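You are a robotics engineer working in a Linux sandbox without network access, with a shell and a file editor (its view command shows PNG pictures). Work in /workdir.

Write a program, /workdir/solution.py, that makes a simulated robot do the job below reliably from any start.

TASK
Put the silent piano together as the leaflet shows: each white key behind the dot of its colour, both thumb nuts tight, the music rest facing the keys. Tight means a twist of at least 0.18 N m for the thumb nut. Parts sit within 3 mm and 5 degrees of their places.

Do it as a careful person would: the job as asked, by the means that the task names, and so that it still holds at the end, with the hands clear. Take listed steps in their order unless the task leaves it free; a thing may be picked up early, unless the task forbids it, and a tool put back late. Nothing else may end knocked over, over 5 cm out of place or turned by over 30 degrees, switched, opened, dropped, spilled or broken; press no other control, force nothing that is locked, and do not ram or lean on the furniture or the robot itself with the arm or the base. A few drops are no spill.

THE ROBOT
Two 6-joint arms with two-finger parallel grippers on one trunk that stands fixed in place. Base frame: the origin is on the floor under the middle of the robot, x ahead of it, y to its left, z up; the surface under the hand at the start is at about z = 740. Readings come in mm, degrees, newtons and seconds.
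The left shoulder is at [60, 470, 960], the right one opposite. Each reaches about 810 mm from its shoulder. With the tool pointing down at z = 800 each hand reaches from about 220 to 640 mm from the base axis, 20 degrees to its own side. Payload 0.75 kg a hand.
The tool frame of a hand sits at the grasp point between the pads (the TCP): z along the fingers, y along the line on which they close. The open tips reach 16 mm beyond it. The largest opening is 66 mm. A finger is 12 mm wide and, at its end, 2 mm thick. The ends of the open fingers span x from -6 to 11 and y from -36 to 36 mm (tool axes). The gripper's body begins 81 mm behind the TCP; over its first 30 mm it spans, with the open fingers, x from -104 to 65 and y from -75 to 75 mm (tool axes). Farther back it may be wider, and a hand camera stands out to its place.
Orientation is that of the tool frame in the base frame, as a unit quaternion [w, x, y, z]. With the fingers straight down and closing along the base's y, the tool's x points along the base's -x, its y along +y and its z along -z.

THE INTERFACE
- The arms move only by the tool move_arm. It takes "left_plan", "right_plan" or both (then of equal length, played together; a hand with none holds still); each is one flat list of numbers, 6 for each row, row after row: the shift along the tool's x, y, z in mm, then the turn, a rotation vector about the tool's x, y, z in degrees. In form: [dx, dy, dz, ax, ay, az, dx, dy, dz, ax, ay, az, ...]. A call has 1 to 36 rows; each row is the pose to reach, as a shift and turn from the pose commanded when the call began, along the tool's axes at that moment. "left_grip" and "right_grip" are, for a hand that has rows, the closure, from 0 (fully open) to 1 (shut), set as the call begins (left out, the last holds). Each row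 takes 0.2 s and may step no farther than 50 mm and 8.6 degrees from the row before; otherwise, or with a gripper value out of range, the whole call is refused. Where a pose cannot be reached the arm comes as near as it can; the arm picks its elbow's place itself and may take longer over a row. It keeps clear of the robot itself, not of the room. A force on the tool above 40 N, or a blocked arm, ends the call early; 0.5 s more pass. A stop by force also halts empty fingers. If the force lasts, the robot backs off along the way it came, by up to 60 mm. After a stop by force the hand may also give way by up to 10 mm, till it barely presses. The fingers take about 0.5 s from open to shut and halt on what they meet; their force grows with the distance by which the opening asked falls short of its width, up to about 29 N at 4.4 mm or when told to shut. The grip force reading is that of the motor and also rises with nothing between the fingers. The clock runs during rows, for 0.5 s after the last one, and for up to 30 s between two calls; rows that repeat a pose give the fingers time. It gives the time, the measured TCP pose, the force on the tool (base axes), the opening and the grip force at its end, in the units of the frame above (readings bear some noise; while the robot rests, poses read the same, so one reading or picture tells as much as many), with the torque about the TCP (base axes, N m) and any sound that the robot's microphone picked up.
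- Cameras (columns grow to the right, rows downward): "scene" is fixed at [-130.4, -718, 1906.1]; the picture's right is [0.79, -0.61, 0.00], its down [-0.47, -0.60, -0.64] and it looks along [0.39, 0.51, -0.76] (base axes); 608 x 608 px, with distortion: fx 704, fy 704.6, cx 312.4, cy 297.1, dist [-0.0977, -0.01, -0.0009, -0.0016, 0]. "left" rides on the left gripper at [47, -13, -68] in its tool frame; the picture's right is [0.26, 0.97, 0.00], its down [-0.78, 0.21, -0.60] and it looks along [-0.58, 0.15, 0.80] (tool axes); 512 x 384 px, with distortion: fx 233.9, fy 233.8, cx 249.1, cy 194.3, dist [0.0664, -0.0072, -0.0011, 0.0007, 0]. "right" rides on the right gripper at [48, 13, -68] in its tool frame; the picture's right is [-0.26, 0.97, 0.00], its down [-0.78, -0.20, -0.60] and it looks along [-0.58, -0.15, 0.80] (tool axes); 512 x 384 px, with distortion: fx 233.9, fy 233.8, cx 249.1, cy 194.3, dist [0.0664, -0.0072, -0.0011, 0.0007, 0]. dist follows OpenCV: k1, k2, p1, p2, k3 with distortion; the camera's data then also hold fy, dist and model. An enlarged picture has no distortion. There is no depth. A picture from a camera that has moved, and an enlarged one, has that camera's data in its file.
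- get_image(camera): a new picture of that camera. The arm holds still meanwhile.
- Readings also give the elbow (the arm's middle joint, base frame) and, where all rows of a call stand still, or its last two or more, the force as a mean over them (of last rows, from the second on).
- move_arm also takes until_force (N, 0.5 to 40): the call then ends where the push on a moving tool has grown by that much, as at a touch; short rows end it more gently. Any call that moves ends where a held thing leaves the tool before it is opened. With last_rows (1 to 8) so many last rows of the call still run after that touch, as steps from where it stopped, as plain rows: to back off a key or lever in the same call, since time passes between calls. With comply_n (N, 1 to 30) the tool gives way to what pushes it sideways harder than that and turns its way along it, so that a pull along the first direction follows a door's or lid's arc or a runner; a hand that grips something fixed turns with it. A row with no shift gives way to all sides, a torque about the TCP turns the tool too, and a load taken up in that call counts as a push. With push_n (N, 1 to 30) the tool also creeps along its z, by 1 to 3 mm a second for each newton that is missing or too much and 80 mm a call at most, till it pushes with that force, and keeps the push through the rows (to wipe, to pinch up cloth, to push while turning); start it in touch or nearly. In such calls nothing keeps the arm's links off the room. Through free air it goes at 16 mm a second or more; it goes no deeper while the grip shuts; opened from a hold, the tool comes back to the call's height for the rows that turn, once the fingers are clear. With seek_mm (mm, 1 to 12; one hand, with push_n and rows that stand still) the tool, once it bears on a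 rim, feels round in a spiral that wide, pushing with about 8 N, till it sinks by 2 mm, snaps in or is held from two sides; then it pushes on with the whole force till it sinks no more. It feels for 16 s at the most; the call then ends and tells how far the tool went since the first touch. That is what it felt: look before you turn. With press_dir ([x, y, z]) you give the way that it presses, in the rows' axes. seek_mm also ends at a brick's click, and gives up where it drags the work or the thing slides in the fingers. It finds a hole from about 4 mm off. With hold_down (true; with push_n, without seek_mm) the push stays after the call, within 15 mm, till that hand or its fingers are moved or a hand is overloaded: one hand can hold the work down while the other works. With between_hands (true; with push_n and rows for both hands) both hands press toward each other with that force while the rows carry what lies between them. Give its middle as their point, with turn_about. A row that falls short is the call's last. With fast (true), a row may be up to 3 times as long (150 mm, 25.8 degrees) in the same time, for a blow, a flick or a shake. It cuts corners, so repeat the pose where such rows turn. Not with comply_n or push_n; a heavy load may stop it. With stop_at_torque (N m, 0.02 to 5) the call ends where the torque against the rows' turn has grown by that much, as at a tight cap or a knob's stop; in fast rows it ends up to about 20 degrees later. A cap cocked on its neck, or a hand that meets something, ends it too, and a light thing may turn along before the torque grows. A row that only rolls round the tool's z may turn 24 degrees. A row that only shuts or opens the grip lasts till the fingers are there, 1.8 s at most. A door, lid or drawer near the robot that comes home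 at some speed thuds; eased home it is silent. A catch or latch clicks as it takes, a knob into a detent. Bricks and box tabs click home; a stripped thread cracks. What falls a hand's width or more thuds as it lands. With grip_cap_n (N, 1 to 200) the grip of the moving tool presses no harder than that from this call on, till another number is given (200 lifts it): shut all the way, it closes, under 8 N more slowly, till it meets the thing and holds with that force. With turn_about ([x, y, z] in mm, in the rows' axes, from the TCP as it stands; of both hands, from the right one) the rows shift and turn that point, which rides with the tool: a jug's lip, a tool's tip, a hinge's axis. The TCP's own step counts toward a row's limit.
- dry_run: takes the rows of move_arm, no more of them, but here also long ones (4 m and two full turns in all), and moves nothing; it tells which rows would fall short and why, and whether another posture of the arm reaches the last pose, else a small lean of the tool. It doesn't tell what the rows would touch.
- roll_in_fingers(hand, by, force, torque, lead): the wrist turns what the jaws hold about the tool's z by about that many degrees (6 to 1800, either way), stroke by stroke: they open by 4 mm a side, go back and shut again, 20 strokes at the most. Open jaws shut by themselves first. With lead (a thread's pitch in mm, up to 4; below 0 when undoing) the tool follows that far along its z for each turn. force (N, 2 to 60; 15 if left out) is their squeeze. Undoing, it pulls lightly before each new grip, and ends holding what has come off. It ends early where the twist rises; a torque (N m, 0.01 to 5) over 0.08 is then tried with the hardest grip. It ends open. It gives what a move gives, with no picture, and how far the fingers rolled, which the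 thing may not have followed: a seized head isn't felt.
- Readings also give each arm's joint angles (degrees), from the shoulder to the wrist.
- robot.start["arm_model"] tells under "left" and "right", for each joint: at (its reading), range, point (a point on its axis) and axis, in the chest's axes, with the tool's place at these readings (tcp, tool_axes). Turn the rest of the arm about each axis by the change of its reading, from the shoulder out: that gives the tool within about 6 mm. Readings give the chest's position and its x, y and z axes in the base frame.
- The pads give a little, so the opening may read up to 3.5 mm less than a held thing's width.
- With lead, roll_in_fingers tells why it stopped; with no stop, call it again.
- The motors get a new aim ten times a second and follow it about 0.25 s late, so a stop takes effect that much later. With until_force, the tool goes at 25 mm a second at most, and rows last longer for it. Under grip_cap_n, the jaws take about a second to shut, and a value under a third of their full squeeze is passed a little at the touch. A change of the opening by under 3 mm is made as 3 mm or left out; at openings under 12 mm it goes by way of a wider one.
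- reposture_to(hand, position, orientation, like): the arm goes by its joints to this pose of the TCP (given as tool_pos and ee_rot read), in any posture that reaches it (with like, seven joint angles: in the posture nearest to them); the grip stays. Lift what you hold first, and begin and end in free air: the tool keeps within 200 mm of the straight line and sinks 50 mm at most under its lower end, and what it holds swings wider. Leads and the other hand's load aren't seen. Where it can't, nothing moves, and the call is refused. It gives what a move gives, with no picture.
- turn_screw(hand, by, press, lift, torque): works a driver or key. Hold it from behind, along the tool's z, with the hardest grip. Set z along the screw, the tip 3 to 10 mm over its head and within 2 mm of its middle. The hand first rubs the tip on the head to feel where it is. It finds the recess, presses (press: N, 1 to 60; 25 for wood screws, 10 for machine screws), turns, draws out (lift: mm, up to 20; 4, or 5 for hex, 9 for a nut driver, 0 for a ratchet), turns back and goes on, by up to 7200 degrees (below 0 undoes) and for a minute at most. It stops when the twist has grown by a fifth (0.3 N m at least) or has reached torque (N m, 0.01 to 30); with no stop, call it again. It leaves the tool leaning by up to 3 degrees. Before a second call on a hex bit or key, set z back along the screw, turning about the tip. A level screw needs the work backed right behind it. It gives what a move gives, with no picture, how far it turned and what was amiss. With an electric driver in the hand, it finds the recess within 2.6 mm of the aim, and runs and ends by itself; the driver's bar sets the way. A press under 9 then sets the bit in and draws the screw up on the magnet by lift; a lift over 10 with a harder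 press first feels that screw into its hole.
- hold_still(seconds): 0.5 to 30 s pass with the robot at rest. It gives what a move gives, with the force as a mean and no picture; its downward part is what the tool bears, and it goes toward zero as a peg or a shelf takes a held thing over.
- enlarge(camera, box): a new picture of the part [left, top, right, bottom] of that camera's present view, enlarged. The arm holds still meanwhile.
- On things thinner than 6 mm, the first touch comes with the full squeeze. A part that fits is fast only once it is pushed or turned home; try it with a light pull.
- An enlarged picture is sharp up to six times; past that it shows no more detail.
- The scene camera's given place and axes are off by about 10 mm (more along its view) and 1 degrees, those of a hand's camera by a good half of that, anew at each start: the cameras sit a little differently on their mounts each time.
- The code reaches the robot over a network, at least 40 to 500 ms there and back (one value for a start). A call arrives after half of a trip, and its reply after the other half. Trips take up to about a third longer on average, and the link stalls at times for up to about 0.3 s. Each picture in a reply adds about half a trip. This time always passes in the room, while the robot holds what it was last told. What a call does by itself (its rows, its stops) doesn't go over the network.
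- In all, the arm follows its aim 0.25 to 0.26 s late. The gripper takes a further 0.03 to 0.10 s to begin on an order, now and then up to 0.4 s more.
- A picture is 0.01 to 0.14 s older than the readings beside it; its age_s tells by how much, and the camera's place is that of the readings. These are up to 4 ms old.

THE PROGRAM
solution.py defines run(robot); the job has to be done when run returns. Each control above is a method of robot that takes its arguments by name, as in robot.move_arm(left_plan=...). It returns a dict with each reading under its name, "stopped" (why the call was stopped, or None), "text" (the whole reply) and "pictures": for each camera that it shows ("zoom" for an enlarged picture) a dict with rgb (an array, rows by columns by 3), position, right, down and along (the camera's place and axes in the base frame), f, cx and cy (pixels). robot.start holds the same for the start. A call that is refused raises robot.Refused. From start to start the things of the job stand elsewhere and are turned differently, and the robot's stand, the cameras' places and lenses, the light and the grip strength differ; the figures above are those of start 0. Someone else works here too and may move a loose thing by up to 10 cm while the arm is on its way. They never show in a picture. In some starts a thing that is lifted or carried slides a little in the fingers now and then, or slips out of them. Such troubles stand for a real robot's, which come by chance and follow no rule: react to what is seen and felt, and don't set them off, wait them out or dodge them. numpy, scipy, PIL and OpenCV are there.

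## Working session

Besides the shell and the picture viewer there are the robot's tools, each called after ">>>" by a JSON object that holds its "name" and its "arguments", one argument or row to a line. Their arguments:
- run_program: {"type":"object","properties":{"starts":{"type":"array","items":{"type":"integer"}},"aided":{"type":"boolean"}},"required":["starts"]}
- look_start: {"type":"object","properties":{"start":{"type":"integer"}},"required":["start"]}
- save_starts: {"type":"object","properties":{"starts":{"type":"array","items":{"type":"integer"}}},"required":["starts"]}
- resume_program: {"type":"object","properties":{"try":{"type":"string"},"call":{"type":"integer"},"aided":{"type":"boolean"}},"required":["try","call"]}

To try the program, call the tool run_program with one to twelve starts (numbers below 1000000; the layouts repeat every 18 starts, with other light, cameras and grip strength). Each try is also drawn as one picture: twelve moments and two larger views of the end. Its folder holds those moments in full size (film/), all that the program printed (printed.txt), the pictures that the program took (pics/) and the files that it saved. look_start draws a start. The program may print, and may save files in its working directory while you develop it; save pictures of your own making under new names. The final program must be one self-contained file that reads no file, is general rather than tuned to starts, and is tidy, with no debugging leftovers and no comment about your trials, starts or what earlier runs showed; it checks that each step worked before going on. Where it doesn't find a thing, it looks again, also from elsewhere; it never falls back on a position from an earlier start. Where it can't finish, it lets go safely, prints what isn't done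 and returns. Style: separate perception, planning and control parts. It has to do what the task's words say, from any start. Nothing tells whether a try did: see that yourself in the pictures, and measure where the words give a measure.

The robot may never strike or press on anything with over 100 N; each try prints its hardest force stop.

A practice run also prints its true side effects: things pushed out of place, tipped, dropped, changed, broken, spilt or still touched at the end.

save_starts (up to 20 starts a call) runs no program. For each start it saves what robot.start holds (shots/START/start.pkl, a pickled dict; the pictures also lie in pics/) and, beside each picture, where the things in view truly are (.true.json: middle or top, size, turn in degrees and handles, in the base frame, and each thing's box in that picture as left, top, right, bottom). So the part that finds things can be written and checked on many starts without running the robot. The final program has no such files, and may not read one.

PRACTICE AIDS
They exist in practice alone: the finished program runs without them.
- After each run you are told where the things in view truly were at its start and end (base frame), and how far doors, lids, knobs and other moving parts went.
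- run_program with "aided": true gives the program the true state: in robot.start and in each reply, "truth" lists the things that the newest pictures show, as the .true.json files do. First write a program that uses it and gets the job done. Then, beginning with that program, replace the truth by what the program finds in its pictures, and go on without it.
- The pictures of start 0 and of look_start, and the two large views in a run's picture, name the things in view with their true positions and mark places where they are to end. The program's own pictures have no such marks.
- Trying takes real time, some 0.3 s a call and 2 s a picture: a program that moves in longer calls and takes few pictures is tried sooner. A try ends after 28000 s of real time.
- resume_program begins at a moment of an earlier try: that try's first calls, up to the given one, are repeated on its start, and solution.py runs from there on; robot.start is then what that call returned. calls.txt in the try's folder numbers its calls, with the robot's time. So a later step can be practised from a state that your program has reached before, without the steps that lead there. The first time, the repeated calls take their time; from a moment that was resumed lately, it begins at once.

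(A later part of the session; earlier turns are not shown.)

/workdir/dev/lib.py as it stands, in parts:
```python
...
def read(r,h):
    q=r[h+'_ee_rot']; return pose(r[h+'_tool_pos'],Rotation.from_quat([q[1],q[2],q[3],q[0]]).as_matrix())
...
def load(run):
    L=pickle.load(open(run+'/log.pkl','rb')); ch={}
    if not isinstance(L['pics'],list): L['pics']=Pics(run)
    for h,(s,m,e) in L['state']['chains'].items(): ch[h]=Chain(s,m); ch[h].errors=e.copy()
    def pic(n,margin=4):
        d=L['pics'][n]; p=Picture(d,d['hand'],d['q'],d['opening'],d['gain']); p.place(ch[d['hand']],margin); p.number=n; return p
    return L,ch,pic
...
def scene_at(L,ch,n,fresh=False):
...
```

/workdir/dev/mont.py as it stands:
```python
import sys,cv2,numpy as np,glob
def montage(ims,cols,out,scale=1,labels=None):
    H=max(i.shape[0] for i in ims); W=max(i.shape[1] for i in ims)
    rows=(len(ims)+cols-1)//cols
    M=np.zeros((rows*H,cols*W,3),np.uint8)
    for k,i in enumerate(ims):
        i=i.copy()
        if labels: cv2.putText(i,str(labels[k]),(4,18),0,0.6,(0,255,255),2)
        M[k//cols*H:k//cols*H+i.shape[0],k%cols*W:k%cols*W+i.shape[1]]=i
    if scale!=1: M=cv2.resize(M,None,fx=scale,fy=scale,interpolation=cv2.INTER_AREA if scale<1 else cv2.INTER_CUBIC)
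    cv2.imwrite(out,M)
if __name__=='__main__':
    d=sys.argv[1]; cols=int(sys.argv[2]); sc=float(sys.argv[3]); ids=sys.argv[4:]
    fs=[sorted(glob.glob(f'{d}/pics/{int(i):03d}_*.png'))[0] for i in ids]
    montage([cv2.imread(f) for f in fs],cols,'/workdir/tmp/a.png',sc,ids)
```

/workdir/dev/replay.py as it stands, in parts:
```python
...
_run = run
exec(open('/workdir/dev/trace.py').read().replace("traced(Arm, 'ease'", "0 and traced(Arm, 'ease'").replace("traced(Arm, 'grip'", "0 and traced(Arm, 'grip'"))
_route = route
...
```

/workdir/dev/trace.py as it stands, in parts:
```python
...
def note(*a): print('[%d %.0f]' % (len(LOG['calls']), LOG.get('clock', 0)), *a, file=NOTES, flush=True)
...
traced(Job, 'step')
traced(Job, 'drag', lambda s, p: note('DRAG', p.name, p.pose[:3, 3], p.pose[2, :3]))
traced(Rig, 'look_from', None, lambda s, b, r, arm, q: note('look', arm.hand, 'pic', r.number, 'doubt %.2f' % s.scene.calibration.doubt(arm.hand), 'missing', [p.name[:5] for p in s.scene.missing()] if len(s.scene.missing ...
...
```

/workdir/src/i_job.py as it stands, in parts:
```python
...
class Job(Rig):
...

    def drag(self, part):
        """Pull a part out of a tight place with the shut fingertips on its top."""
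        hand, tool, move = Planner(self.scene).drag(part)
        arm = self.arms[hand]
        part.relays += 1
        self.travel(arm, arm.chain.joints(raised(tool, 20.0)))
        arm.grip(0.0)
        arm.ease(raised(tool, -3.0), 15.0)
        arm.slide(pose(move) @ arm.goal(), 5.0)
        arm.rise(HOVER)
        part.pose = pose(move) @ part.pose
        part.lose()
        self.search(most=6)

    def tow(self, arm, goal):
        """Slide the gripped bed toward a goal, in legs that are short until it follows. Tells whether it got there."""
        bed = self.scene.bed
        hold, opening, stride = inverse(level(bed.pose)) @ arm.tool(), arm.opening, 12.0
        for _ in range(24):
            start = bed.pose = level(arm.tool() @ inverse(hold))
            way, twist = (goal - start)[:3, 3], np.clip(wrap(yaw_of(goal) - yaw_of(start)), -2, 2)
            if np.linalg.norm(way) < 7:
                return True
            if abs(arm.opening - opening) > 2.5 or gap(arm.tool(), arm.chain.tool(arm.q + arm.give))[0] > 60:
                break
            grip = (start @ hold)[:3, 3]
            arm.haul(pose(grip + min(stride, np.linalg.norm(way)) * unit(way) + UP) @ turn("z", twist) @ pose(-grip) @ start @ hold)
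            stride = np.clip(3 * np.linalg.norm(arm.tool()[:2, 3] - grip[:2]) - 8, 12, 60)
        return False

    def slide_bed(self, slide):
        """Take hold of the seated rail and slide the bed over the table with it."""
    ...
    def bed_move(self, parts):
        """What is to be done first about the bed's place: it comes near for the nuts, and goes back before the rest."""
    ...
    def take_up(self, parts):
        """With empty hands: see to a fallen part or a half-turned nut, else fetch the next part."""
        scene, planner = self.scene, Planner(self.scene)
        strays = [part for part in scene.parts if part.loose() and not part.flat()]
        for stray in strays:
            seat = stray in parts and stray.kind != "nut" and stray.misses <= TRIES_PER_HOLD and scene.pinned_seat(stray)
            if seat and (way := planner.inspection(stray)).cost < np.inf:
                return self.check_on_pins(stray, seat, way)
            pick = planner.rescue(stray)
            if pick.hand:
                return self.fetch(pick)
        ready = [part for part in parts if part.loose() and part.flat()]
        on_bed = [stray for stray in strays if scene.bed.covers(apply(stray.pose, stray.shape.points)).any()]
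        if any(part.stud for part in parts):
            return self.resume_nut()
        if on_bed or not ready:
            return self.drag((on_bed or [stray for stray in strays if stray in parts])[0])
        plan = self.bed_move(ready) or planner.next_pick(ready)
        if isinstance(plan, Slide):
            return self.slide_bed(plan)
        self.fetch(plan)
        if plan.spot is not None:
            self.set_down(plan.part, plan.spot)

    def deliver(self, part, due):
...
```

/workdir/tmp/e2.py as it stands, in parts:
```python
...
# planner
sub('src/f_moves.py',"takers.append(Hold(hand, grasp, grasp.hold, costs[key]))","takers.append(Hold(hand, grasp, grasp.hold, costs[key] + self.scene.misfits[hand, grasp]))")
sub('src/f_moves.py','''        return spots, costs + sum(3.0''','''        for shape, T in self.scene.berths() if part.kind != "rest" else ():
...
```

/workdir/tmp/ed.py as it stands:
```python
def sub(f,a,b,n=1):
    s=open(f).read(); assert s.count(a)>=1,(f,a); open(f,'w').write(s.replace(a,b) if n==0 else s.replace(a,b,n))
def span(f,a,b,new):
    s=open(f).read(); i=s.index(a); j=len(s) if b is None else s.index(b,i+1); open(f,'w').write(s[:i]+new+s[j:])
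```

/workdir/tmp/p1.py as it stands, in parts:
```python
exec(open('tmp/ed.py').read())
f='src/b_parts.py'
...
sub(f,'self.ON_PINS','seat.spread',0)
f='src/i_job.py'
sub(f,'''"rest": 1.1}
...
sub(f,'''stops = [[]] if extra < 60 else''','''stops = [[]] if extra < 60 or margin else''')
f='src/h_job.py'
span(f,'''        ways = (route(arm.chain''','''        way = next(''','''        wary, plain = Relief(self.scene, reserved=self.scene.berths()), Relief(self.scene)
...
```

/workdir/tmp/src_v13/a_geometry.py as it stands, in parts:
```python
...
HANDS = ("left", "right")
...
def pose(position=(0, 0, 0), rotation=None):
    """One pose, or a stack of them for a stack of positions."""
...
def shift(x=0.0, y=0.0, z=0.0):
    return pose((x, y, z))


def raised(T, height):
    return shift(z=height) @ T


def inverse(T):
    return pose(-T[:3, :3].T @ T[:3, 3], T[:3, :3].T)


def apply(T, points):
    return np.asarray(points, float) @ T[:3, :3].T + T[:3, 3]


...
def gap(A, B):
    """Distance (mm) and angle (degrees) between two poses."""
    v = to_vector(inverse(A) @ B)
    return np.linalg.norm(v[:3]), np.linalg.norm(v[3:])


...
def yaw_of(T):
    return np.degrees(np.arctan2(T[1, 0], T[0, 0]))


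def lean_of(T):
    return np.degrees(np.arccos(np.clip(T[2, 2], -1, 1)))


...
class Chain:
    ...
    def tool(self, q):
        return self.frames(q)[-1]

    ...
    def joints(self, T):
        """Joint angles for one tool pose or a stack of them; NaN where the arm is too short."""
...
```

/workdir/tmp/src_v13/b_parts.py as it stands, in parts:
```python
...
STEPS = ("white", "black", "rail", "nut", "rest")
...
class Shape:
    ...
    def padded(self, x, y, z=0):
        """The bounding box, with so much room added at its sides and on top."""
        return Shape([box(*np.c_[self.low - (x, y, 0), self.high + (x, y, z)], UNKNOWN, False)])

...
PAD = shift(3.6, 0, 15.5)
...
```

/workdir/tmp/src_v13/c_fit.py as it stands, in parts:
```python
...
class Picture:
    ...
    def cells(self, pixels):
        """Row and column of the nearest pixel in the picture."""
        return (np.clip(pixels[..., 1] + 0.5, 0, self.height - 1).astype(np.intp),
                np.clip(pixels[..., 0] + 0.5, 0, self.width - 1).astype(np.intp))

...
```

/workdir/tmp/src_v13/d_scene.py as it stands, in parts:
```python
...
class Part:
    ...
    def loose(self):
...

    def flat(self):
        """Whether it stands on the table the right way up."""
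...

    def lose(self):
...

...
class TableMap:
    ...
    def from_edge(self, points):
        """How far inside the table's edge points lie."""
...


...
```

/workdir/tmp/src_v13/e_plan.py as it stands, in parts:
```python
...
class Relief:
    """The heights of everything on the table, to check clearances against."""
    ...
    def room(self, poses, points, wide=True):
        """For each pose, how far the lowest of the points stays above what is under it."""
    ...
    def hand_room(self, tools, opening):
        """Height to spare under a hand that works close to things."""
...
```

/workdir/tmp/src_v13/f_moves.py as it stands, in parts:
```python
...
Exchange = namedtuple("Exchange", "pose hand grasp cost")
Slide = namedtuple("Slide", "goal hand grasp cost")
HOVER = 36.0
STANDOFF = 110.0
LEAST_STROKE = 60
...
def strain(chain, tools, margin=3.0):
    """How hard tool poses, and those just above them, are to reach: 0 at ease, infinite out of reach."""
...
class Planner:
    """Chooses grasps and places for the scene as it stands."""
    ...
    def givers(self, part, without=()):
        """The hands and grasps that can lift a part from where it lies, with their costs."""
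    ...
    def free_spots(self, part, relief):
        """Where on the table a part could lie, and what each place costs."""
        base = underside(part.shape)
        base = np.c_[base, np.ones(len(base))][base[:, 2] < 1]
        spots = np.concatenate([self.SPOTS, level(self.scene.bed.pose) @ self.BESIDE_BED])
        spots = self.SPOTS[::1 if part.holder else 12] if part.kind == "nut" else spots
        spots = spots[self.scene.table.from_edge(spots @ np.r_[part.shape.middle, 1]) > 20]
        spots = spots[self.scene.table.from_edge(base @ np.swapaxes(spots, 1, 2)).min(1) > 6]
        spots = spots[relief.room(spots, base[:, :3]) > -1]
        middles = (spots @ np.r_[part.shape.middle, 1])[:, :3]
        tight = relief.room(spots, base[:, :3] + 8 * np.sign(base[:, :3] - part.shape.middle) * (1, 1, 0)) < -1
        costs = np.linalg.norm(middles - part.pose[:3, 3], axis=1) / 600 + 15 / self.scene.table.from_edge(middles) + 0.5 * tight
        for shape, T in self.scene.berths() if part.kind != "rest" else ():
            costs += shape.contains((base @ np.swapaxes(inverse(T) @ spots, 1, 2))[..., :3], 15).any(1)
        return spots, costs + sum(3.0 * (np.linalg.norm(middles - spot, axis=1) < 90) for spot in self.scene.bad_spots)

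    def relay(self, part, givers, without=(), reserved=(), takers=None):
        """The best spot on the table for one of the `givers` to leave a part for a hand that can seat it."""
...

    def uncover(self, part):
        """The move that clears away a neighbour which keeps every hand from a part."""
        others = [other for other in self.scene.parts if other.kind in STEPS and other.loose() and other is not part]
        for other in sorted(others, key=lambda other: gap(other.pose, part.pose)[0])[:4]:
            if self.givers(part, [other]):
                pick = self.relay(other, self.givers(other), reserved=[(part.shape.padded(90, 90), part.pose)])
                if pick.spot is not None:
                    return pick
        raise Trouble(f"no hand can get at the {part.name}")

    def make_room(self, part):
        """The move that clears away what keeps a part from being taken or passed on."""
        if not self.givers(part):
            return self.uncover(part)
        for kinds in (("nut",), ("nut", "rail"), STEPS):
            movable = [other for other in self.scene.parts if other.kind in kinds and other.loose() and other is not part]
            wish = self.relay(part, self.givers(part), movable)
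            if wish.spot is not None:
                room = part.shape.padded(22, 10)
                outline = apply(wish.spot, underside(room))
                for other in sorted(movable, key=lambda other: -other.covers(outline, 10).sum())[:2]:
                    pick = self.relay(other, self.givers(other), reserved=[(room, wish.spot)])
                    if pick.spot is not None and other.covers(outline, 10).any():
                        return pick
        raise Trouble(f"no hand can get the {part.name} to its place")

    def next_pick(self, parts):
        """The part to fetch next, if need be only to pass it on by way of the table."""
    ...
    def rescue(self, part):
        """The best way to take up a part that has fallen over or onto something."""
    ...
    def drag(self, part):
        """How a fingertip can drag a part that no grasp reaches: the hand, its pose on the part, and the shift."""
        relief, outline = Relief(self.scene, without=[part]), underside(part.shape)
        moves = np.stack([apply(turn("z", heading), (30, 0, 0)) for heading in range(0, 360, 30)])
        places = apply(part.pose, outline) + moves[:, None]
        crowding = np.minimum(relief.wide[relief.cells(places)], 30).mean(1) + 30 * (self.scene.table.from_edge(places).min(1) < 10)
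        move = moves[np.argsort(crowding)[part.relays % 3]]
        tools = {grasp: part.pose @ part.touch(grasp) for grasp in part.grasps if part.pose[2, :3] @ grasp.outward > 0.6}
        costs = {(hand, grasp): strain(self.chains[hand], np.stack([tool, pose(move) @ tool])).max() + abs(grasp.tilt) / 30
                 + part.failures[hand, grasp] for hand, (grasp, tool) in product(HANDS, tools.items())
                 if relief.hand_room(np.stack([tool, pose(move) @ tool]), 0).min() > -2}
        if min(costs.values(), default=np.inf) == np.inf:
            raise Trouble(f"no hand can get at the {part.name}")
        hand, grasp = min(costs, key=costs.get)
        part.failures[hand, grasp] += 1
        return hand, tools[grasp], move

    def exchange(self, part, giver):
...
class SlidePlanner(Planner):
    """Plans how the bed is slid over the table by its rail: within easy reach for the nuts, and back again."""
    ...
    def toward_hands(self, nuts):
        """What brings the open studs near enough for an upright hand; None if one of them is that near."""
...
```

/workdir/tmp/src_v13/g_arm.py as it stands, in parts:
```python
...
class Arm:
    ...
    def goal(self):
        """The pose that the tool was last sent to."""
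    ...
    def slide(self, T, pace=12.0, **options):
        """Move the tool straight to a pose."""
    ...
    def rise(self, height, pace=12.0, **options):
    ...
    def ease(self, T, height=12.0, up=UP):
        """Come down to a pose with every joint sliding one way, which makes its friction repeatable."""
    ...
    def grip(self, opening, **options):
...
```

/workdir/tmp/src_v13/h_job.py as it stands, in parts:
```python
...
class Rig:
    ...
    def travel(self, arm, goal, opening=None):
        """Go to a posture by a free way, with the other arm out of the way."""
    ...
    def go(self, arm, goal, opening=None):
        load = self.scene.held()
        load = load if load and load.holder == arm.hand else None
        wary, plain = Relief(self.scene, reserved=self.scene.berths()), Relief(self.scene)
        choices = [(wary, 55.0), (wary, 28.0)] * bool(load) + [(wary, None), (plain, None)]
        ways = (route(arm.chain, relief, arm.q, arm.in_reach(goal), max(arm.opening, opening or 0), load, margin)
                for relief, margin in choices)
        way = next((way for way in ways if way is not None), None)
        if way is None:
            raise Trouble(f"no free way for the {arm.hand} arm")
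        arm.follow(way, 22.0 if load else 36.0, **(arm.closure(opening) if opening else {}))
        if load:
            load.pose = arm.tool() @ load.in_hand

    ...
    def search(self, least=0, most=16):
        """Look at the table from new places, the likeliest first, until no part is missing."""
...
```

View /workdir/tmp/v.png

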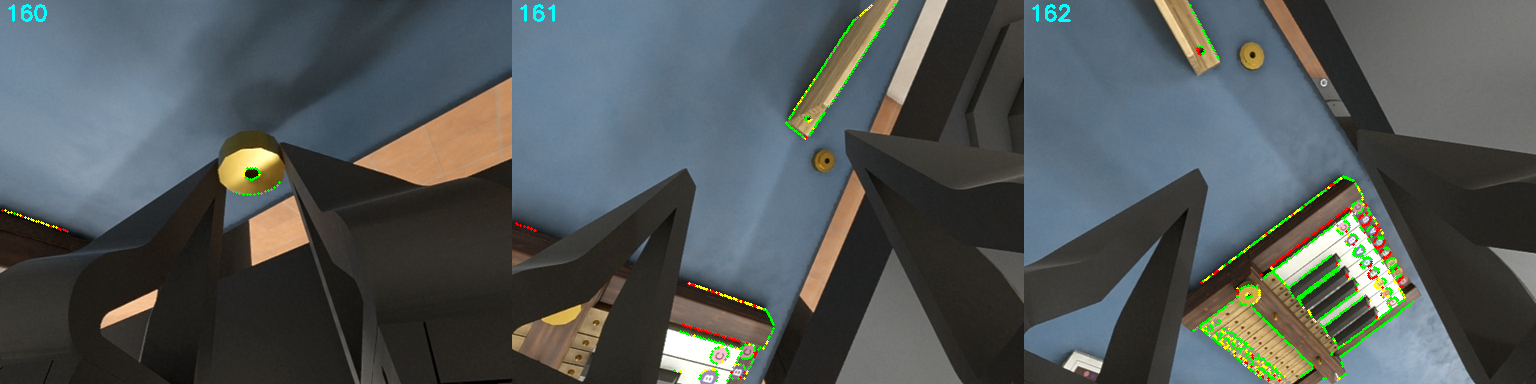

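```bash
cd /workdir && cat > tmp/n1.py <<'EOF'
exec(open('/workdir/dev/lib.py').read())
def gd(g): return '%s/%d yaw%.0f'%((g.hold@PAD)[:3,3].round(),g.tilt,yaw_of(g.hold))
L,ch,pic=load('/workdir/runs/025_start83'); sc=scene_at(L,ch,163,True); nut=[p for p in sc.parts if p.kind=='nut' and p.seat is None][0]; rest=sc.parts[-1]
P=Planner(sc); print('nut',nut.pose[:3,3],nut.pose[2,:3],'edge',sc.table.from_edge(nut.pose[:3,3]),'rest',rest.pose[:3,3],yaw_of(rest.pose))
print('givers',len(P.givers(nut)),'without rest',[(g.hand,round(g.cost,1)) for g in P.givers(nut,[rest])][:10])
rel=Relief(sc,without=[nut]); rel2=Relief(sc,without=[nut,rest])
for g in nut.grasps:
    f=nut.pose[2,:3]@g.outward
    if f>0.6:
        T=g.tool(nut.pose); print(gd(g),round(f,2),'room %.0f %.0f'%(rel.hand_room(T,g.opening),rel2.hand_room(T,g.opening)),[round(float(strain(ch[h],T)),1) for h in HANDS],ch['right'].joints(T).round())
try: pk=P.uncover(nut); print('uncover',pk.part.name,pk.hand,pk.spot[:2,3],pk.cost)
except Trouble as e: print(e)
L,ch,pic=load('/workdir/runs/025_start69'); n=max(i for i in L['pics'].ids if L['pics'][i]['call']<256); sc=scene_at(L,ch,n+1,True); key=sc.parts[2]; P=Planner(sc)
print(key.name,key.pose[:3,3],yaw_of(key.pose),'bed',sc.bed.pose[:3,3],yaw_of(sc.bed.pose),apply(inverse(sc.bed.pose),key.pose[:3,3]),sc.bed.shape.low,sc.bed.shape.high,key.shape.low,key.shape.high)
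for r in range(3):
    key.relays=r
    try: h,T,m=P.drag(key); print('drag',h,T[:3,3],lean_of(T),m)
    except Trouble as e: print(e)
L,ch,pic=load('/workdir/runs/025_start71'); sc=scene_at(L,ch,163,True)
print([(p.name,p.pose[:2,3].round()) for p in sc.parts if p.loose()]); print(sc.table.from_edge(np.array([[303,-420,740],[355,-270,740],[334,-166,740],[589,-392,740.]])))
EOF
python3 tmp/n1.py
```

```text
nut [ 226.41 -353.87  754.05] [ 0.  0. -1.] edge 42.975002 rest [ 257.17 -442.12  740.  ] -99.84361915039499
givers 0 without rest [('right', np.float64(4.8)), ('right', np.float64(4.8)), ('right', np.float64(5.2)), ('right', np.float64(4.8))]
[-3.  0.  7.]/-4 yaw180 0.71 room -61 3 [inf, 0.0] [ 21.  32. 124.  14.  64.  11.]
[-3.  0.  7.]/-4 yaw0 0.71 room -62 3 [inf, inf] [  20.   37.  120.   15.   72. -170.]
[-3. -1.  7.]/-4 yaw-150 0.71 room -41 3 [inf, 0.0] [  9.  30. 132.  29.  57.  16.]
[-3. -1.  7.]/-4 yaw30 0.71 room -64 3 [inf, 0.4] [   7.   34.  129.   30.   64. -166.]
[-1. -3.  7.]/-4 yaw-120 0.71 room -77 -17 [inf, 0.0] [ -1.  27. 143.  49.  47.  14.]
[-1. -3.  7.]/-4 yaw60 0.71 room -79 -15 [inf, inf] [  -4.   31.  141.   49.   55. -169.]
[-0. -3.  7.]/-4 yaw-90 0.71 room -77 -67 [inf, inf] [ -8.  25. 157.  83.  41.  -1.]
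[-0. -3.  7.]/-4 yaw90 0.71 room -68 -68 [inf, inf] [-13.  31. 155.  80.  49. 175.]
[ 1. -3.  7.]/-4 yaw-60 0.71 room -242 -242 [inf, inf] [ -3.  31. 170. 132.  54. -21.]
[ 1. -3.  7.]/-4 yaw120 0.71 room -86 -86 [inf, inf] [-12.  40. 169. 125.  63. 150.]
[ 3. -1.  7.]/-4 yaw-30 0.71 room -242 -242 [inf, inf] [  47.   40.  175. -170.   76.   12.]
[ 3. -1.  7.]/-4 yaw150 0.71 room -86 -86 [inf, inf] [  52.   56.  175. -165.   98. -161.]
[ 3. -0.  7.]/-4 yaw-0 0.71 room -84 -84 [inf, inf] [  78.   28.  166. -118.   46.   22.]
[ 3. -0.  7.]/-4 yaw-180 0.71 room -86 -86 [inf, inf] [  86.   35.  165. -112.   54. -152.]
[3. 1. 7.]/-4 yaw30 0.71 room -84 -84 [inf, 0.0] [ 77.  25. 152. -72.  42.  -1.]
[3. 1. 7.]/-4 yaw-150 0.71 room -86 -86 [inf, inf] [  81.   30.  150.  -70.   49. -177.]
[1. 3. 7.]/-4 yaw60 0.71 room -84 -84 [inf, 0.0] [ 68.  27. 139. -43.  50. -11.]
[1. 3. 7.]/-4 yaw-120 0.71 room -86 -86 [inf, inf] [ 71.  32. 136. -44.  58. 172.]
[0. 3. 7.]/-4 yaw90 0.71 room -67 -67 [inf, 0.0] [ 57.  31. 129. -25.  59. -11.]
[0. 3. 7.]/-4 yaw-90 0.71 room -68 -68 [inf, inf] [ 59.  35. 125. -26.  67. 171.]
[-1.  3.  7.]/-4 yaw120 0.71 room -17 -17 [inf, 0.0] [ 45.  33. 122. -12.  66.  -5.]
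[-1.  3.  7.]/-4 yaw-60 0.71 room -15 -15 [inf, inf] [ 46.  37. 118. -12.  74. 176.]
[-3.  1.  7.]/-4 yaw150 0.71 room -62 3 [inf, 0.0] [ 33.  34. 121.   1.  67.   4.]
[-3.  1.  7.]/-4 yaw-30 0.71 room -62 3 [inf, inf] [  33.   38.  116.    1.   75. -177.]
uncover music rest right [ 381. -420.] 0.34886108294674095
orange key [448.21  55.81 739.81] -90.14031014048297 bed [454.92 -91.24 740.78] -91.07809246624345 [-146.9    -9.47   -1.  ] [-122. -140.    0.] [122. 140.  65.] [ -11.22 -134.      0.  ] [ 11.28 111.    15.05]
drag left [376.57  55.99 770.21] 179.91656596741015 [30.  0.  0.]
drag left [383.77  55.97 770.22] 179.91656596741015 [25.98 15.    0.  ]
drag left [392.57  55.95 770.23] 179.91656596741015 [15.   25.98  0.  ]
[('key bed', array([529., -60.])), ('thumb nut', array([ 588., -392.])), ('thumb nut', array([ 355., -270.])), ('music rest', array([ 334., -455.]))]
[ 33.42  81.18  62.08 305.6 ]
```

```bash
cd /workdir && python3 - <<'EOF'
exec(open('tmp/ed.py').read())
f='src/f_moves.py'
sub(f,'''Slide = namedtuple("Slide", "goal hand grasp cost")
''','''Slide = namedtuple("Slide", "goal hand grasp cost")
Drag = namedtuple("Drag", "part hand tool move")
''')
sub(f,'''        costs = np.linalg.norm(middles - part.pose[:3, 3], axis=1) / 600 + 15 / self.scene.table.from_edge(middles) + 0.5 * tight
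''','''        inland = self.scene.table.from_edge(middles)
        falling = (60 / inland) ** 2 if part.kind == "nut" else 15 / inland
        costs = np.linalg.norm(middles - part.pose[:3, 3], axis=1) / 600 + falling + 0.5 * tight
''')
span(f,'    def uncover(self, part):','    def make_room(','''    def uncover(self, part):
        """The move that frees a part which no hand can take: a neighbour is laid aside, or else the part is dragged."""
        others = [other for other in self.scene.parts if other.kind in STEPS and other.loose() and other.flat() and other is not part]
        for other in sorted(others, key=lambda other: gap(other.pose, part.pose)[0])[:0 if self.givers(part) else 4]:
            if self.givers(part, [other]):
                berth = 100 + 30 * min(other.relays, 3)
                pick = self.relay(other, self.givers(other), reserved=[(part.shape.padded(berth, berth), part.pose)])
                if pick.spot is not None:
                    return pick
        return self.drag(part)

''')
sub(f,'''        """How a fingertip can drag a part that no grasp reaches: the hand, its pose on the part, and the shift."""''','''        """How a fingertip can drag a part that no grasp reaches to where there is more room."""''')
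sub(f,'''        crowding = np.minimum(relief.wide[relief.cells(places)], 30).mean(1) + 30 * (self.scene.table.from_edge(places).min(1) < 10)
        move = moves[np.argsort(crowding)[part.relays % 3]]
''','''        crowding = np.minimum(relief.wide, 30) + cv2.blur(np.minimum(relief.near, 60), (101, 101))
        crowding = crowding[relief.cells(places)].mean(1) + 30 * (self.scene.table.from_edge(places).min(1) < 10)
        move = moves[np.argsort(crowding)[part.relays % 3]]
''')
sub(f,"        return hand, tools[grasp], move\n","        return Drag(part, hand, tools[grasp], move)\n")
f='src/i_job.py'
span(f,'    def drag(self, part):','    def tow(','''    def drag(self, plan):
        """Pull a part out of a tight place with the shut fingertips on its top."""
        part, arm = plan.part, self.arms[plan.hand]
        part.relays += 1
        self.travel(arm, arm.chain.joints(raised(plan.tool, 20.0)))
        arm.grip(0.0)
        arm.ease(raised(plan.tool, -3.0), 15.0)
        arm.slide(pose(plan.move) @ arm.goal(), 5.0)
        arm.rise(HOVER)
        part.pose = pose(plan.move) @ part.pose
        part.lose()
        self.search(most=6)

''')
sub(f,'''        if on_bed or not ready:
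            return self.drag((on_bed or [stray for stray in strays if stray in parts])[0])
        plan = self.bed_move(ready) or planner.next_pick(ready)
        if isinstance(plan, Slide):
            return self.slide_bed(plan)
''','''        if on_bed or not ready:
            plan = planner.uncover((on_bed or [stray for stray in strays if stray in parts])[0])
        else:
            plan = self.bed_move(ready) or planner.next_pick(ready)
        if isinstance(plan, Drag):
            return self.drag(plan)
        if isinstance(plan, Slide):
            return self.slide_bed(plan)
''')
sub('src/h_job.py','''        choices = [(wary, 55.0), (wary, 28.0)] * bool(load) + [(wary, None), (plain, None)]
''','''        margins = () if load is None else (90.0, 55.0, 28.0) if load.kind == "nut" else (55.0, 28.0)
        choices = [(wary, margin) for margin in margins] + [(wary, None), (plain, None)]
''')
sub('dev/trace.py',"lambda s, p: note('DRAG', p.name, p.pose[:3, 3], p.pose[2, :3])","lambda s, d: note('DRAG', d.part.name, d.part.pose[:3, 3], d.part.pose[2, :3], d.hand, d.tool[:3, 3], d.move)")
EOF
cat > tmp/n2.py <<'EOF'
exec(open('/workdir/dev/lib.py').read())
L,ch,pic=load('/workdir/runs/025_start83'); sc=scene_at(L,ch,163,True); nut=[p for p in sc.parts if p.kind=='nut' and p.seat is None][0]; rest=sc.parts[-1]
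pk=Planner(sc).uncover(nut); print('uncover',pk.part.name,pk.hand,pk.spot[:2,3],yaw_of(pk.spot),pk.cost); rest.pose=pk.spot; r=Planner(sc).rescue(nut); print(r.hand,r.cost)
L,ch,pic=load('/workdir/runs/025_start69'); n=max(i for i in L['pics'].ids if L['pics'][i]['call']<256); sc=scene_at(L,ch,n+1,True); key=sc.parts[2]; T0=key.pose; print(n)
for r in range(3):
    key.relays=r; key.pose=T0; d=Planner(sc).next_pick([key]); print(type(d).__name__,d.hand,d.tool[:3,3],lean_of(d.tool),d.move, apply(inverse(T0),(d.tool@PAD)[:3,3]))
    key.pose=pose(d.move)@T0; print('   givers after',len(Planner(sc).givers(key)))
L,ch,pic=load('/workdir/runs/025_start71')
for n in (151,160,163):
    sc=scene_at(L,ch,n,True); t=time.time(); pk=SlidePlanner(sc).toward_hands([p for p in sc.parts if p.kind=='nut']); print(n,type(pk).__name__,pk.part.pose[:2,3],pk.spot[:2,3],sc.table.from_edge(pk.spot[:3,3]),round(time.time()-t,1))
EOF
python3 tmp/n2.py; grep -n "passed its limit" -B14 -A10 runs/025_start67/notes.txt | cut -c1-200
```

```text
uncover music rest right [ 381. -420.] 90.0 0.34886108294674095
right 4.771839559706504
77
Drag left [376.57  55.99 770.21] 179.91656596741015 [ 0. 30.  0.] [ -0. -68.  15.]
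   givers after 83
Drag left [383.77  55.97 770.22] 179.91656596741015 [15.   25.98  0.  ] [ -0. -68.  15.]
   givers after 77
Drag left [392.57  55.95 770.23] 179.91656596741015 [-15.    25.98   0.  ] [ -0. -52.  15.]
   givers after 87
151 Pick [ 334.71 -166.48] [ 485. -392.] 205.32509 2.5
160 Pick [ 405.22 -280.65] [ 485. -392.] 205.32509 2.2
163 Pick [ 355.47 -270.32] [ 485. -392.] 205.32509 2.1
421-[398 835]   ease [ 1.07  0.45 -0.71 -0.12 -0.13  0.41] dq [ 0.04 -0.13  0.45 -0.06 -0.61 -0.04] [-1  1  1 -1 -1  1]
422-[399 837]   ease [ 0.53  1.07 -2.94  0.14  0.08  0.24] dq [ 0.06  0.13  0.26  0.03 -0.29 -0.04] [-1  1  1 -1 -1  1]
423-[400 837]   hold pic 124 [ 0.06  0.03  0.11 -0.   -0.18  0.04] 98/0.70 96/0.68 97/0.69 98/0.70 94/0.67 89/0.61 95/0.67 95/0.67 94/0.67
424-[400 837]   bed pic 124 [ 0.19 -0.03 -0.38 -0.01  0.02 -0.03] 871/0.84
425-[400 837]   offsets [-1.06 -0.12 23.57 -1.06  1.07 23.73]
426-[400 837]   LOWER
427-[402 841]   hold pic 125 [ 1.97  1.28  5.54  0.09 -4.97  1.12] 78/0.59 81/0.63 80/0.62 79/0.60 85/0.65 65/0.29 81/0.62 85/0.66 65/0.29
428-[402 841]   bed pic 125 [-0.21  0.05  0.31 -0.04  0.04 -0.09] 921/0.82
429-[402 841]   offsets [ 2.82 -1.94  7.16  1.86  3.46 26.94]
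430-[403 844]   RUB
431-[405 847]   hold pic 126 [ 0.32  0.31  0.5   0.16 -1.47  0.82] 66/0.50 78/0.57 81/0.59 80/0.58 58/0.15 80/0.58 78/0.57 82/0.59 76/0.57
432-[405 847]   bed pic 126 [ 0.31  0.21 -0.32 -0.07  0.16 -0.03] 892/0.81
433-[405 847]   offsets [ 1.88 -2.52  8.32  1.62  2.93 17.39]
434-[406 850]   RUB
435:[407 853] move_arm stopped in row 11 (left hand): the force on the tool passed its limit at 40 N (the readings are from after the stop); the commanded pose is now the measured one ['stops so far: 
436:[407 853] TROUBLE in rub the left arm was stopped in row 11 (left hand): the force on the tool passed its limit at 40 N (the readings are from after the stop); the commanded pose is now the measur
437-[407 853] RECOVER
438-[409 856]   grip 0.0 -> 27.0
439-[409 856] SET DOWN key rail [326.39 249.84]
440-[412 865]   grip 35.0 -> 35.0
441-[414 867]   confirm key rail pic 127 [-1.81 -1.18 -0.37  0.01  0.08 -1.2 ] 284/0.90
442-[414 867] FETCH key rail left 20,0,6/38 yaw180 cost 1.6 at [326.32 248.63] 
443-[417 875]   confirm key rail pic 128 [-3.16  0.08  0.42  0.   -0.04 -0.15] 299/0.97
444-[418 879]   ease [-0.17  0.47  2.01  0.19  0.56  0.17] dq [ 0.17 -0.05 -0.28 -0.32  0.71  0.48] [-1  1 -1  1 -1 -1]
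445-[419 880]   grip 0.0 -> 27.0
446-[421 881]   hold pic 129 [ 0.4   0.19 -0.14 -0.01  0.15 -0.19] 179/0.98
--
481-[454 944]   hold pic 139 [ 0.01 -0.02  0.02  0.01  0.03  0.  ] 34/0.97
482-[454 944]   bed pic 139 [-0.79  1.1   0.1  -0.07  0.04  0.18] 272/0.77
483-[454 944]   offsets [-5.12 -2.42 23.9 ]
484-[455 947]   ease [-2.02 -0.05 -2.06 -0.13  0.3   0.24] dq [ 0.1   0.07  0.31  0.06 -0.05 -0.17] [ 1  1  1  1 -1 -1]
485-[456 950]   ease [-0.63 -0.15  0.13  0.03 -0.19 -0.13] dq [ 0.05 -0.25  0.43 -0.09 -0.37  0.22] [ 1  1  1  1 -1 -1]
486-[457 950]   hold pic 140 [ 0.01 -0.01  0.02  0.   -0.    0.  ] 33/0.97
487-[457 950]   bed pic 140 [-0.58  0.94  1.27  0.   -0.1   0.12] 210/0.68
488-[457 950]   offsets [-1.24 -0.93 11.18]
489-[458 953]   ease [ 0.28 -0.42  0.27 -0.25 -0.1   0.22] dq [ 0.05  0.01 -0.07 -0.29  0.11 -0.06] [ 1  1  1  1 -1  1]
490-[459 955]   ease [-0.85  0.18  0.47 -0.27 -0.04 -0.14] dq [ 0.17 -0.09  0.06 -0.27  0.14  0.42] [ 1  1  1  1 -1  1]
491-[460 955]   hold pic 141 [ 0.01 -0.01  0.03  0.    0.02  0.  ] 34/1.00
492-[460 955]   bed pic 141 [ 0.35 -0.9  -1.12  0.03  0.12 -0.06] 227/0.72
493-[460 955]   offsets [ 0.52  0.74 14.13]
494-[460 955] SCREW start stroke 300.0 end -302.5 tilt 0
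495:[461 958] move_arm stopped in row 4 (right hand): the force on the tool passed its limit at 40 N (the readings are from after the stop); the commanded pose is now the measured one ['stops so far: 
496:[461 958] TROUBLE in slide the right arm was stopped in row 4 (right hand): the force on the tool passed its limit at 40 N (the readings are from after the stop); the commanded pose is now the mea
497-[461 958] RECOVER
498-[463 960]   grip 45.5 -> 45.4
499-[466 963]   bed pic 142 [-0.86  0.84 -0.26  0.01  0.06 -0.18] 413/0.88
500-[466 963]   on_stud pic 142 6.72179536534702 thought 6.5 [ 0.37 -0.25  6.72] 52/0.98
501-[467 965]   grip 45.5 -> 45.4
502-[468 967]   ease [ 1.08  0.2   0.65  0.21 -0.07 -0.05] dq [-0.1   0.02 -0.18  0.16 -0.01 -0.13] [ 1  1  1  1 -1 -1]
503-[469 967]   bed pic 143 [-0.26 -0.09  0.32 -0.06 -0.1  -0.1 ] 287/0.72
504-[469 967]   on_stud pic 143 6.681124990543481 thought 6.6 [ 0.51 -0.13  6.68] 54/0.95
505-[470 970]   grip 0.0 -> 24.3
506-[473 975]   twist -300.0 stop False turned -300 from [ 1.11  0.02 -0.87] dragged [-0.56  0.6  -0.8 ] pull [0. 0. 0.] h 6.6
```

```bash
cd /workdir && sed -i 's|(60 / inland) \*\* 2|(70 / inland) ** 2|' src/f_moves.py && for r in 67 69; do grep -n "sink to" -B26 -A12 runs/025_start$r/notes.txt | grep -v "bed pic\|grip \|hold pic" | cut -c1-170 | head -64; echo ======; done
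```

```text
74-[91 240]   ease [-0.14  0.37 -1.38  0.25 -0.07  0.03] dq [-0.06  0.17 -0.06  0.21  0.07 -0.12] [-1  1  1  1 -1 -1]
77-[92 240]   offsets [-0.95 -0.52 20.44 -1.29 -0.54 22.04]
78-[92 240]   LOWER
81-[94 243]   offsets [-0.29  0.01 10.94 -0.65 -0.02 12.94]
82-[95 244]   RUB
85-[97 247]   offsets [ 0.03  0.11  5.99 -0.25  0.11  5.91]
86-[98 249]   lowered [-0.35 -0.19  2.46 -0.78 -0.19  2.7 ]
89-[101 252]   above_seat pic 34 4.537705577188265 [ 0.27  0.11  3.12 -0.    0.09  4.54] 201/0.93 201/0.93 178/0.82
91-[104 258]   ease [ 1.17  0.27 -0.25 -0.28 -0.05 -0.08] dq [ 0.15 -0.13  0.33 -0.11 -0.49  0.17] [-1  1  1  1 -1 -1]
93-[106 260]   above_seat pic 35 5.378101735990628 [0.11 0.2  3.63 0.22 0.18 5.38] 226/0.96 230/0.96 201/0.78
95-[109 266]   ease [-0.3  -0.71  1.72 -0.1  -0.13  0.01] dq [-0.08 -0.16  0.    0.07  0.03 -0.11] [-1  1  1  1 -1 -1]
97-[111 267]   above_seat pic 36 4.985878102341001 [0.03 0.31 3.32 0.   0.29 4.99] 237/0.98 236/0.98 216/0.85
99-[114 273]   ease [-0.72 -0.88 -0.35 -0.14 -0.04  0.21] dq [-0.1   0.03  0.01  0.   -0.12 -0.34] [-1  1  1  1 -1 -1]
100:[115 275] TROUBLE in insert the red key doesn't sink to its seat
101-[115 275] RECOVER
102-[116 276] CHECK ON PINS red key right
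103-[120 287] hold_still None []
105-[121 287]   above_seat pic 38 2.412676338433698 [ 0.11 -0.15  2.41  0.39 -0.18  0.39] 162/1.00 162/1.00 162/1.00
106-[121 287] SEATED red key
107-[121 287] FETCH orange key left 0,-20,11/30 yaw90 cost 1.6 at [524.98  78.1 ] 
108-[124 298]   confirm orange key pic 39 [-0.35  0.23 -0.12  0.18 -0.01  0.11] 243/0.99
109-[125 301]   ease [ 1.51 -1.22  1.26 -0.11 -0.38  0.05] dq [-0.04  0.09 -0.34  0.38  0.04 -0.34] [-1  1 -1  1 -1 -1]
110-[126 304]   ease [ 0.77  0.65  0.3  -0.03 -0.04  0.1 ] dq [ 0.1  -0.03  0.01  0.04 -0.02 -0.04] [-1  1 -1  1 -1 -1]
--
118-[133 315]   ease [ 0.06 -0.15 -2.51  0.18  0.01 -0.11] dq [-0.02  0.38 -0.26  0.06  0.01  0.09] [-1  1  1  1 -1 -1]
121-[134 315]   offsets [ 0.43  0.44 20.41  0.48  0.44 20.71]
122-[134 315]   LOWER
125-[136 318]   offsets [ 0.8   0.69 17.56 -0.08  0.65 19.64]
126-[137 319]   RUB
129-[139 323]   offsets [-0.25 -0.34  5.78 -0.4  -0.34  5.93]
130-[140 325]   lowered [ 0.55 -0.24  3.29  0.01 -0.24  3.94]
133-[143 328]   above_seat pic 45 5.236552916106026 [0.28 0.26 3.34 0.03 0.24 5.24] 239/0.99 237/0.99 226/0.78
135-[146 334]   ease [-0.61 -0.25  2.29  0.03 -0.2   0.08] dq [-0.13 -0.23  0.08  0.21  0.2  -0.19] [-1  1  1  1 -1 -1]
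137-[148 336]   above_seat pic 46 5.079082877482561 [ 0.02  0.31  3.18 -0.09  0.29  5.08] 282/0.99 282/0.99 262/0.62
139-[151 342]   ease [ 0.45 -0.98  1.89 -0.04 -0.23 -0.09] dq [-0.05  0.01 -0.32  0.15  0.16  0.08] [-1  1  1  1 -1 -1]
141-[153 343]   above_seat pic 47 5.766201542802765 [-0.22 -0.05  3.6   0.18 -0.08  5.77] 275/0.99 275/0.99 278/0.98
143-[156 349]   ease [-0.53  0.73  1.64  0.31 -0.12 -0.01] dq [-0.09 -0.22  0.15  0.21  0.31  0.02] [-1  1  1  1 -1 -1]
144:[157 351] TROUBLE in insert the orange key doesn't sink to its seat
145-[157 351] RECOVER
146-[158 352] CHECK ON PINS orange key right
148-[161 361]   above_seat pic 48 -0.06848876267849846 [ 0.07 -0.07 -0.07  0.35 -0.07 -0.11] 156/0.99 156/0.99 156/0.99
149-[161 361] SEATED orange key
150-[161 361] FETCH yellow key left 0,-52,11/38 yaw90 cost 2.7 at [584.31 167.52] 
151-[164 372]   confirm yellow key pic 49 [-0.01  0.43 -0.12  0.06 -0.01 -0.09] 219/0.99
152-[165 376]   ease [0.27 0.83 0.02 0.17 0.1  0.29] dq [ 0.03  0.05 -0.17 -0.38  0.34  0.28] [-1  1 -1  1 -1 -1]
155-[168 378] INSERT yellow key [-30.8  20.   23.5] lift 9.0 q [-68.  65.  42.  38.  63.  93.]
======
211-[226 515]   offsets [-2.15  0.52 36.07 -1.86  0.52 36.42]
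212-[227 518]   ease [ 0.33  1.22  0.88  0.23 -0.15  0.1 ] dq [ 0.04 -0.04 -0.07  0.04 -0.18 -0.03] [-1  1  1 -1 -1  1]
213-[228 520]   ease [ 1.3   1.1   1.09  0.24 -0.35  0.15] dq [-0.   -0.02 -0.09 -0.16 -0.32  0.03] [-1  1  1 -1 -1  1]
214-[229 522]   ease [ 0.97  1.96  0.89  0.2  -0.32  0.31] dq [ 0.08  0.07 -0.23 -0.11 -0.25 -0.11] [-1  1  1 -1 -1  1]
215-[230 525]   ease [ 0.81  0.59  0.25  0.22 -0.01 -0.02] dq [-0.07  0.07 -0.19  0.19 -0.08 -0.12] [-1  1  1 -1 -1  1]
218-[231 525]   offsets [ 0.21  0.28 21.81  0.22  0.28 21.6 ]
219-[231 525]   LOWER
222-[233 527]   offsets [ 0.22 -0.27  9.63  0.3  -0.27  9.45]
223-[234 529]   lowered [0.3  0.29 2.31 0.35 0.29 2.21]
226-[237 532]   above_seat pic 74 5.0382887012499395 [-0.53 -0.23  5.04 -0.48 -0.32  1.46] 176/1.00 177/1.00 178/1.00
228-[240 538]   ease [-0.98  4.17  5.48  0.27 -0.5   0.62] dq [ 0.4  -0.51 -0.04 -0.15 -0.03 -0.15] [-1  1  1 -1 -1  1]
230-[242 540]   above_seat pic 75 5.078132886753792 [-0.51 -0.16  5.08 -0.42 -0.25  1.55] 175/0.99 175/0.99 175/0.99
232-[245 546]   ease [-1.39  3.02  5.73  0.28 -0.46  0.39] dq [ 0.35 -0.69  0.26 -0.18 -0.06  0.07] [-1  1  1 -1 -1  1]
234-[247 547]   above_seat pic 76 5.240793402542522 [-0.58 -0.11  5.24 -0.48 -0.21  1.38] 180/1.00 180/1.00 180/1.00
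236-[250 553]   ease [ 0.12  1.37  2.9   0.13 -0.2   0.13] dq [ 0.11 -0.24 -0.1  -0.03  0.1  -0.05] [-1  1  1 -1 -1  1]
237:[251 555] TROUBLE in insert the teal key doesn't sink to its seat
238-[251 555] RECOVER
239-[252 556] CHECK ON PINS teal key right
241-[254 558]   above_seat pic 77 -0.21081150057159448 [-0.01  0.07 -0.21  0.25  0.07 -0.32] 243/0.99 243/0.99 233/0.84
242-[254 558] SEATED teal key
243-[254 558] TROUBLE in step no hand can get at the orange key
244-[254 558] RECOVER
245-[255 561] TROUBLE in step no hand can get at the orange key
246-[255 561] RECOVER
247-[255 561] TROUBLE in step no hand can get at the orange key
248-[255 561] RECOVER
249-[255 561] TROUBLE in step no hand can get at the orange key
======
```

```bash
cd /workdir && grep -n "TROUBLE" -B9 -A7 runs/025_start66/notes.txt | grep -v "grip \| ease" | cut -c1-190; grep -n "didn't go on its stud" -B22 -A3 runs/025_start70/notes.txt | grep -v "grip \| ease\|bed pic" | cut -c1-150;  awk '/FETCH music/{f=1} f' runs/025_start78/notes.txt | grep -v "grip \| ease\|bed pic\|hold pic" | cut -c1-150 | head -40
```

```text
372-[361 841]   bed pic 117 [ 1.04 -0.53 -0.02  0.03  0.01  0.42] 420/0.85
373-[361 841]   offsets [-0.78  0.01 18.24 -0.26 -0.49  9.68]
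378-[366 854]   hold pic 118 [-0. -0.  0. -0. -0. -0.] 9/0.38 21/0.84 22/0.88 22/0.73 22/0.73 13/0.52 21/0.78 18/0.33 22/0.73
379-[366 854]   bed pic 118 [-0.25 -0.13 -0.1  -0.02 -0.01  0.02] 380/0.85
380-[366 854]   offsets [-3.66  1.07 25.87 -4.13  1.07 26.12]
381:[366 854] TROUBLE in insert the black key doesn't come over its pins
382-[366 854] RECOVER
384-[368 858] INSERT black key [-72.77  20.    23.5 ] lift 9.8 q [ 61.  59.  58. -56.  47. -92.]
385-[370 860]   hold pic 119 [-0. -0.  0.  0. -0.  0.] 18/0.47 31/0.84 24/0.46 31/0.84 49/0.23 17/0.50 31/0.84 35/0.35 31/0.84
386-[370 860]   bed pic 119 [-0.01  0.18  0.33 -0.03  0.09  0.  ] 392/0.88
387-[370 860]   offsets [-2.16 -0.41 37.06 -2.49 -0.42 37.23]
--
416-[389 894] SEATED black key
417-[389 894] FETCH key rail left 20,0,4/-12 yaw0 cost 1.8 at [671.35 479.38] relay to [615. 420.]
418-[392 906]   confirm key rail pic 127 [ 0.05 -1.84 -0.33  0.    0.    0.  ] 228/0.97
421-[396 912]   hold pic 128 [-0. -0.  0.  0.  0. -0.] 143/0.29 144/0.29 141/0.29 144/0.29 145/0.29 144/0.29 144/0.29 144/0.29 122/0.15
422-[396 912] SET DOWN key rail [615. 420.]
424-[401 920]   confirm key rail pic 129 [  -0.12   -5.95   18.57 -138.77   -0.09    0.02] 135/0.84 135/0.84 134/0.84 135/0.84 139/0.82 94/0.69 192/0.92 192/0.92 111/1.00 107/0.54 188/0.94 1
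425:[403 926] TROUBLE in set_down the key rail doesn't lie as it was put down
426-[403 926] RECOVER
427-[403 926] DRAG key rail [612.28 425.14 758.57] [ 0.   -0.66 -0.75]
430-[410 943]   find_again key rail pic 131 (array([616., 420., 740.]), array([-0., -0.,  1.])) 191/1.00 190/1.00 95/0.53 85/0.48 95/0.52 175/0.98 165/0.96 166/0.98 96/0.53 174/0.97 101/0.58
431-[410 943] look left pic 131 doubt 0.45 missing []
432-[410 943] FETCH key rail left 40,0,6/38 yaw180 cost 1.7 at [615.62 419.75] 
--
568-[570 1258]   twist taken 0.12
571-[574 1262]   bed pic 160 [ 0.76 -0.35  0.03 -0.09  0.01 -0.12] 207/0.63
572-[574 1262]   on_stud pic 160 0.574244800062047 thought 0.7 [0.15 0.03 0.57] 49/0.94
574-[576 1271] move_arm stopped in row 15 (right hand): the held thing left the tool; the commanded pose is now the measured one ['stopped in row 15 (right hand): the held thing left the too
575-[576 1271]   twist -300.0 stop True turned -112 from [ 0.69  0.44 -0.62] dragged [-2.98  9.89 -0.11] pull [-0.52  0.99  0.13] h 0.6
577:[580 1274] TROUBLE in follow_bed the key bed isn't where it was
578-[580 1274] RECOVER
580-[584 1283] look right pic 162 doubt 0.46 missing ['key b']
581-[586 1289] look right pic 163 doubt 0.46 missing []
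582-[588 1295]   bed pic 164 [-0.25 -0.79  0.25 -0.05  0.04 -0.15] 110/0.22 125/0.21 344/0.79
583-[588 1295]   on_stud pic 164 -0.07414317644759194 thought 0.3 [-0.07  0.4  -0.07] 47/0.87
591-[583 1101]   offsets [ 1.33  0.76 27.82]
593-[585 1104]   hold pic 162 [ 0.01 -0.02  0.06 -0.01  0.04  0.  ] 33/0.97
595-[585 1104]   offsets [-0.06  0.39 13.11]
596-[585 1104] SCREW start stroke 300.0 end -307.5 tilt 0
597-[587 1107]   hold pic 163 [ 0.06 -0.    0.08 -0.04  0.09  0.  ] 33/0.97
599-[587 1107]   on stud [ 1.03 -0.15  7.39]
600-[587 1107]   RUB
601-[589 1110]   hold pic 164 [ 0.01 -0.02  0.1  -0.03  0.06  0.  ] 33/1.00
603-[589 1110]   on stud [ 1.64 -0.17  7.71]
604-[589 1110]   RUB
605-[591 1114]   hold pic 165 [ 0.07  0.02  0.1  -0.04  0.07  0.  ] 35/1.00
607-[591 1114]   on stud [ 1.44 -0.17  7.8 ]
608-[593 1116]   hold pic 166 [ 0.02  0.03  0.07  0.01 -0.01 -0.  ] 33/0.92
610-[593 1116]   on stud [-2.4   0.36 15.07]
611-[593 1116]   comes_off True
612:[593 1116] TROUBLE in start the thumb nut didn't go on its stud
613-[593 1116] RECOVER
615-[595 1119] INSERT thumb nut [-109.   43.   57.] lift 0.5 q [  41.   47.   63.    5.   68. -158.]
[714 1447] FETCH music rest right 0,13,68/30 yaw0 cost 0.1 at [ 220.45 -336.21] 
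[717 1455]   confirm music rest pic 188 [-1.56 -0.74  0.24 -0.19 -0.04  1.13] 144/0.96
[720 1460]   slid to [-1.57 -1.62 -0.08] z 836.1 [ 0.  0. -9.]
[721 1460] INSERT music rest [ 0. 43. 57.] lift 0.0 q [ 61.  28.  90.  24.  34. 149.]
[724 1470]   offsets [ 2.27  0.05 27.27  2.26  0.17 27.57]
[724 1470]   PECK
[729 1479]   offsets [ 0.96 -0.59 18.64  0.95 -0.63 19.38]
[730 1482]   slid to [-0.76  0.84  0.76] z 881.5 [1. 1. 4.]
[730 1482]   pecked [0.33 0.42 3.2  0.33 0.79 3.3 ]
[733 1485]   above_seat pic 192 2.040293612329817 [0.1  0.03 1.9  0.1  0.47 2.04] 49/0.98 49/0.98 49/0.98
[733 1485] SEATED music rest
[733 1485] RECOVER
```

```bash
cd /workdir && python3 - <<'EOF'
exec(open('/workdir/dev/lib.py').read())
L,ch,pic=load('/workdir/runs/025_start67')
for n in (34,35,36,37,38,45,46,47,48):
    print(n,[(t['name'][:6],t['centre'],t['tilt']) for t in L['pics'][n]['truth'] if t['name'].startswith(('red','orange'))])
for run,n,name in (('025_start69',78,'s69'),('025_start83',163,'s83')):
    L,ch,pic=load('/workdir/runs/'+run); S=dict(L['state']); S['parts']=L['pics'][n]['parts']; S['start']={k:L['start'][k] for k in ('pictures','arm_model')}
    print(name,[(p[0],None if p[1] is None else p[1][:3,3].round()) for p in S['parts'] if p[4] is None], L['pics'][n]['call'])
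    pickle.dump(S,open('/workdir/tmp/%s.pkl'%name,'wb'))
EOF
grep -c PECK runs/025*/notes.txt | tr '\n' ' '; grep -h "slid to" runs/025*/notes.txt | awk '{print}' | grep "z 88" | cut -c1-80; sed -n '253,256p' runs/025_start69/calls.txt; sed -n '614,617p' runs/025_start83/calls.txt
```

```text
34 [('red do', [453.0, -14.0, 771.0], 0), ('orange', [521.0, 78.0, 747.0], 0)]
35 [('red do', [453.0, -14.0, 771.0], 0), ('orange', [521.0, 78.0, 747.0], 0)]
36 [('red do', [453.0, -14.0, 771.0], 0), ('orange', [521.0, 78.0, 747.0], 0)]
runs/025_start66/notes.txt:1 runs/025_start67/notes.txt:1 runs/025_start68/notes.txt:1 runs/025_start69/notes.txt:1 runs/025_start70/notes.txt:1 runs/025_start71/notes.txt:0 runs/025_start72/notes.txt:1 runs/025_start74/notes.txt:1 runs/025_start78/notes.txt:1 runs/025_start82/notes.txt:1 runs/025_start83/notes.txt:1 runs/025_start91/notes.txt:1 [771 1630]   slid to [ 1.48 -1.08  0.86] z 880.3 [3. 1. 3.]
[729 1412]   slid to [-0.29  0.92 -0.79] z 880.3 [-2. -0.  3.]
[669 1344]   slid to [ 1.24 -0.07  1.89] z 881.1 [1. 2. 4.]
[730 1482]   slid to [-0.76  0.84  0.76] z 881.5 [1. 1. 4.]
[643 1235]   slid to [ 0.86 -0.13 -0.69] z 880.1 [3. 1. 2.]
[631 1230]   slid to [0.95 2.6  8.19] z 887.6 [ 2. -1. 12.]
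[634 1236]   slid to [-0.26  1.6   0.44] z 881.0 [3. 2. 4.]
[704 1416]   slid to [1.   0.28 0.37] z 882.8 [1. 0. 3.]
253 558.0 s move_arm
254 558.2 s enlarge
255 560.8 s move_arm
256 571.9 s move_arm
614 1187.3 s move_arm
615 1187.5 s enlarge
616 1202.0 s move_arm
617 1202.2 s enlarge
Traceback (most recent call last):
  File "<stdin>", line 4, in <module>
  File "<string>", line 23, in __getitem__
FileNotFoundError: [Errno 2] No such file or directory: '/workdir/runs/025_start67/p/37.pkl'
```

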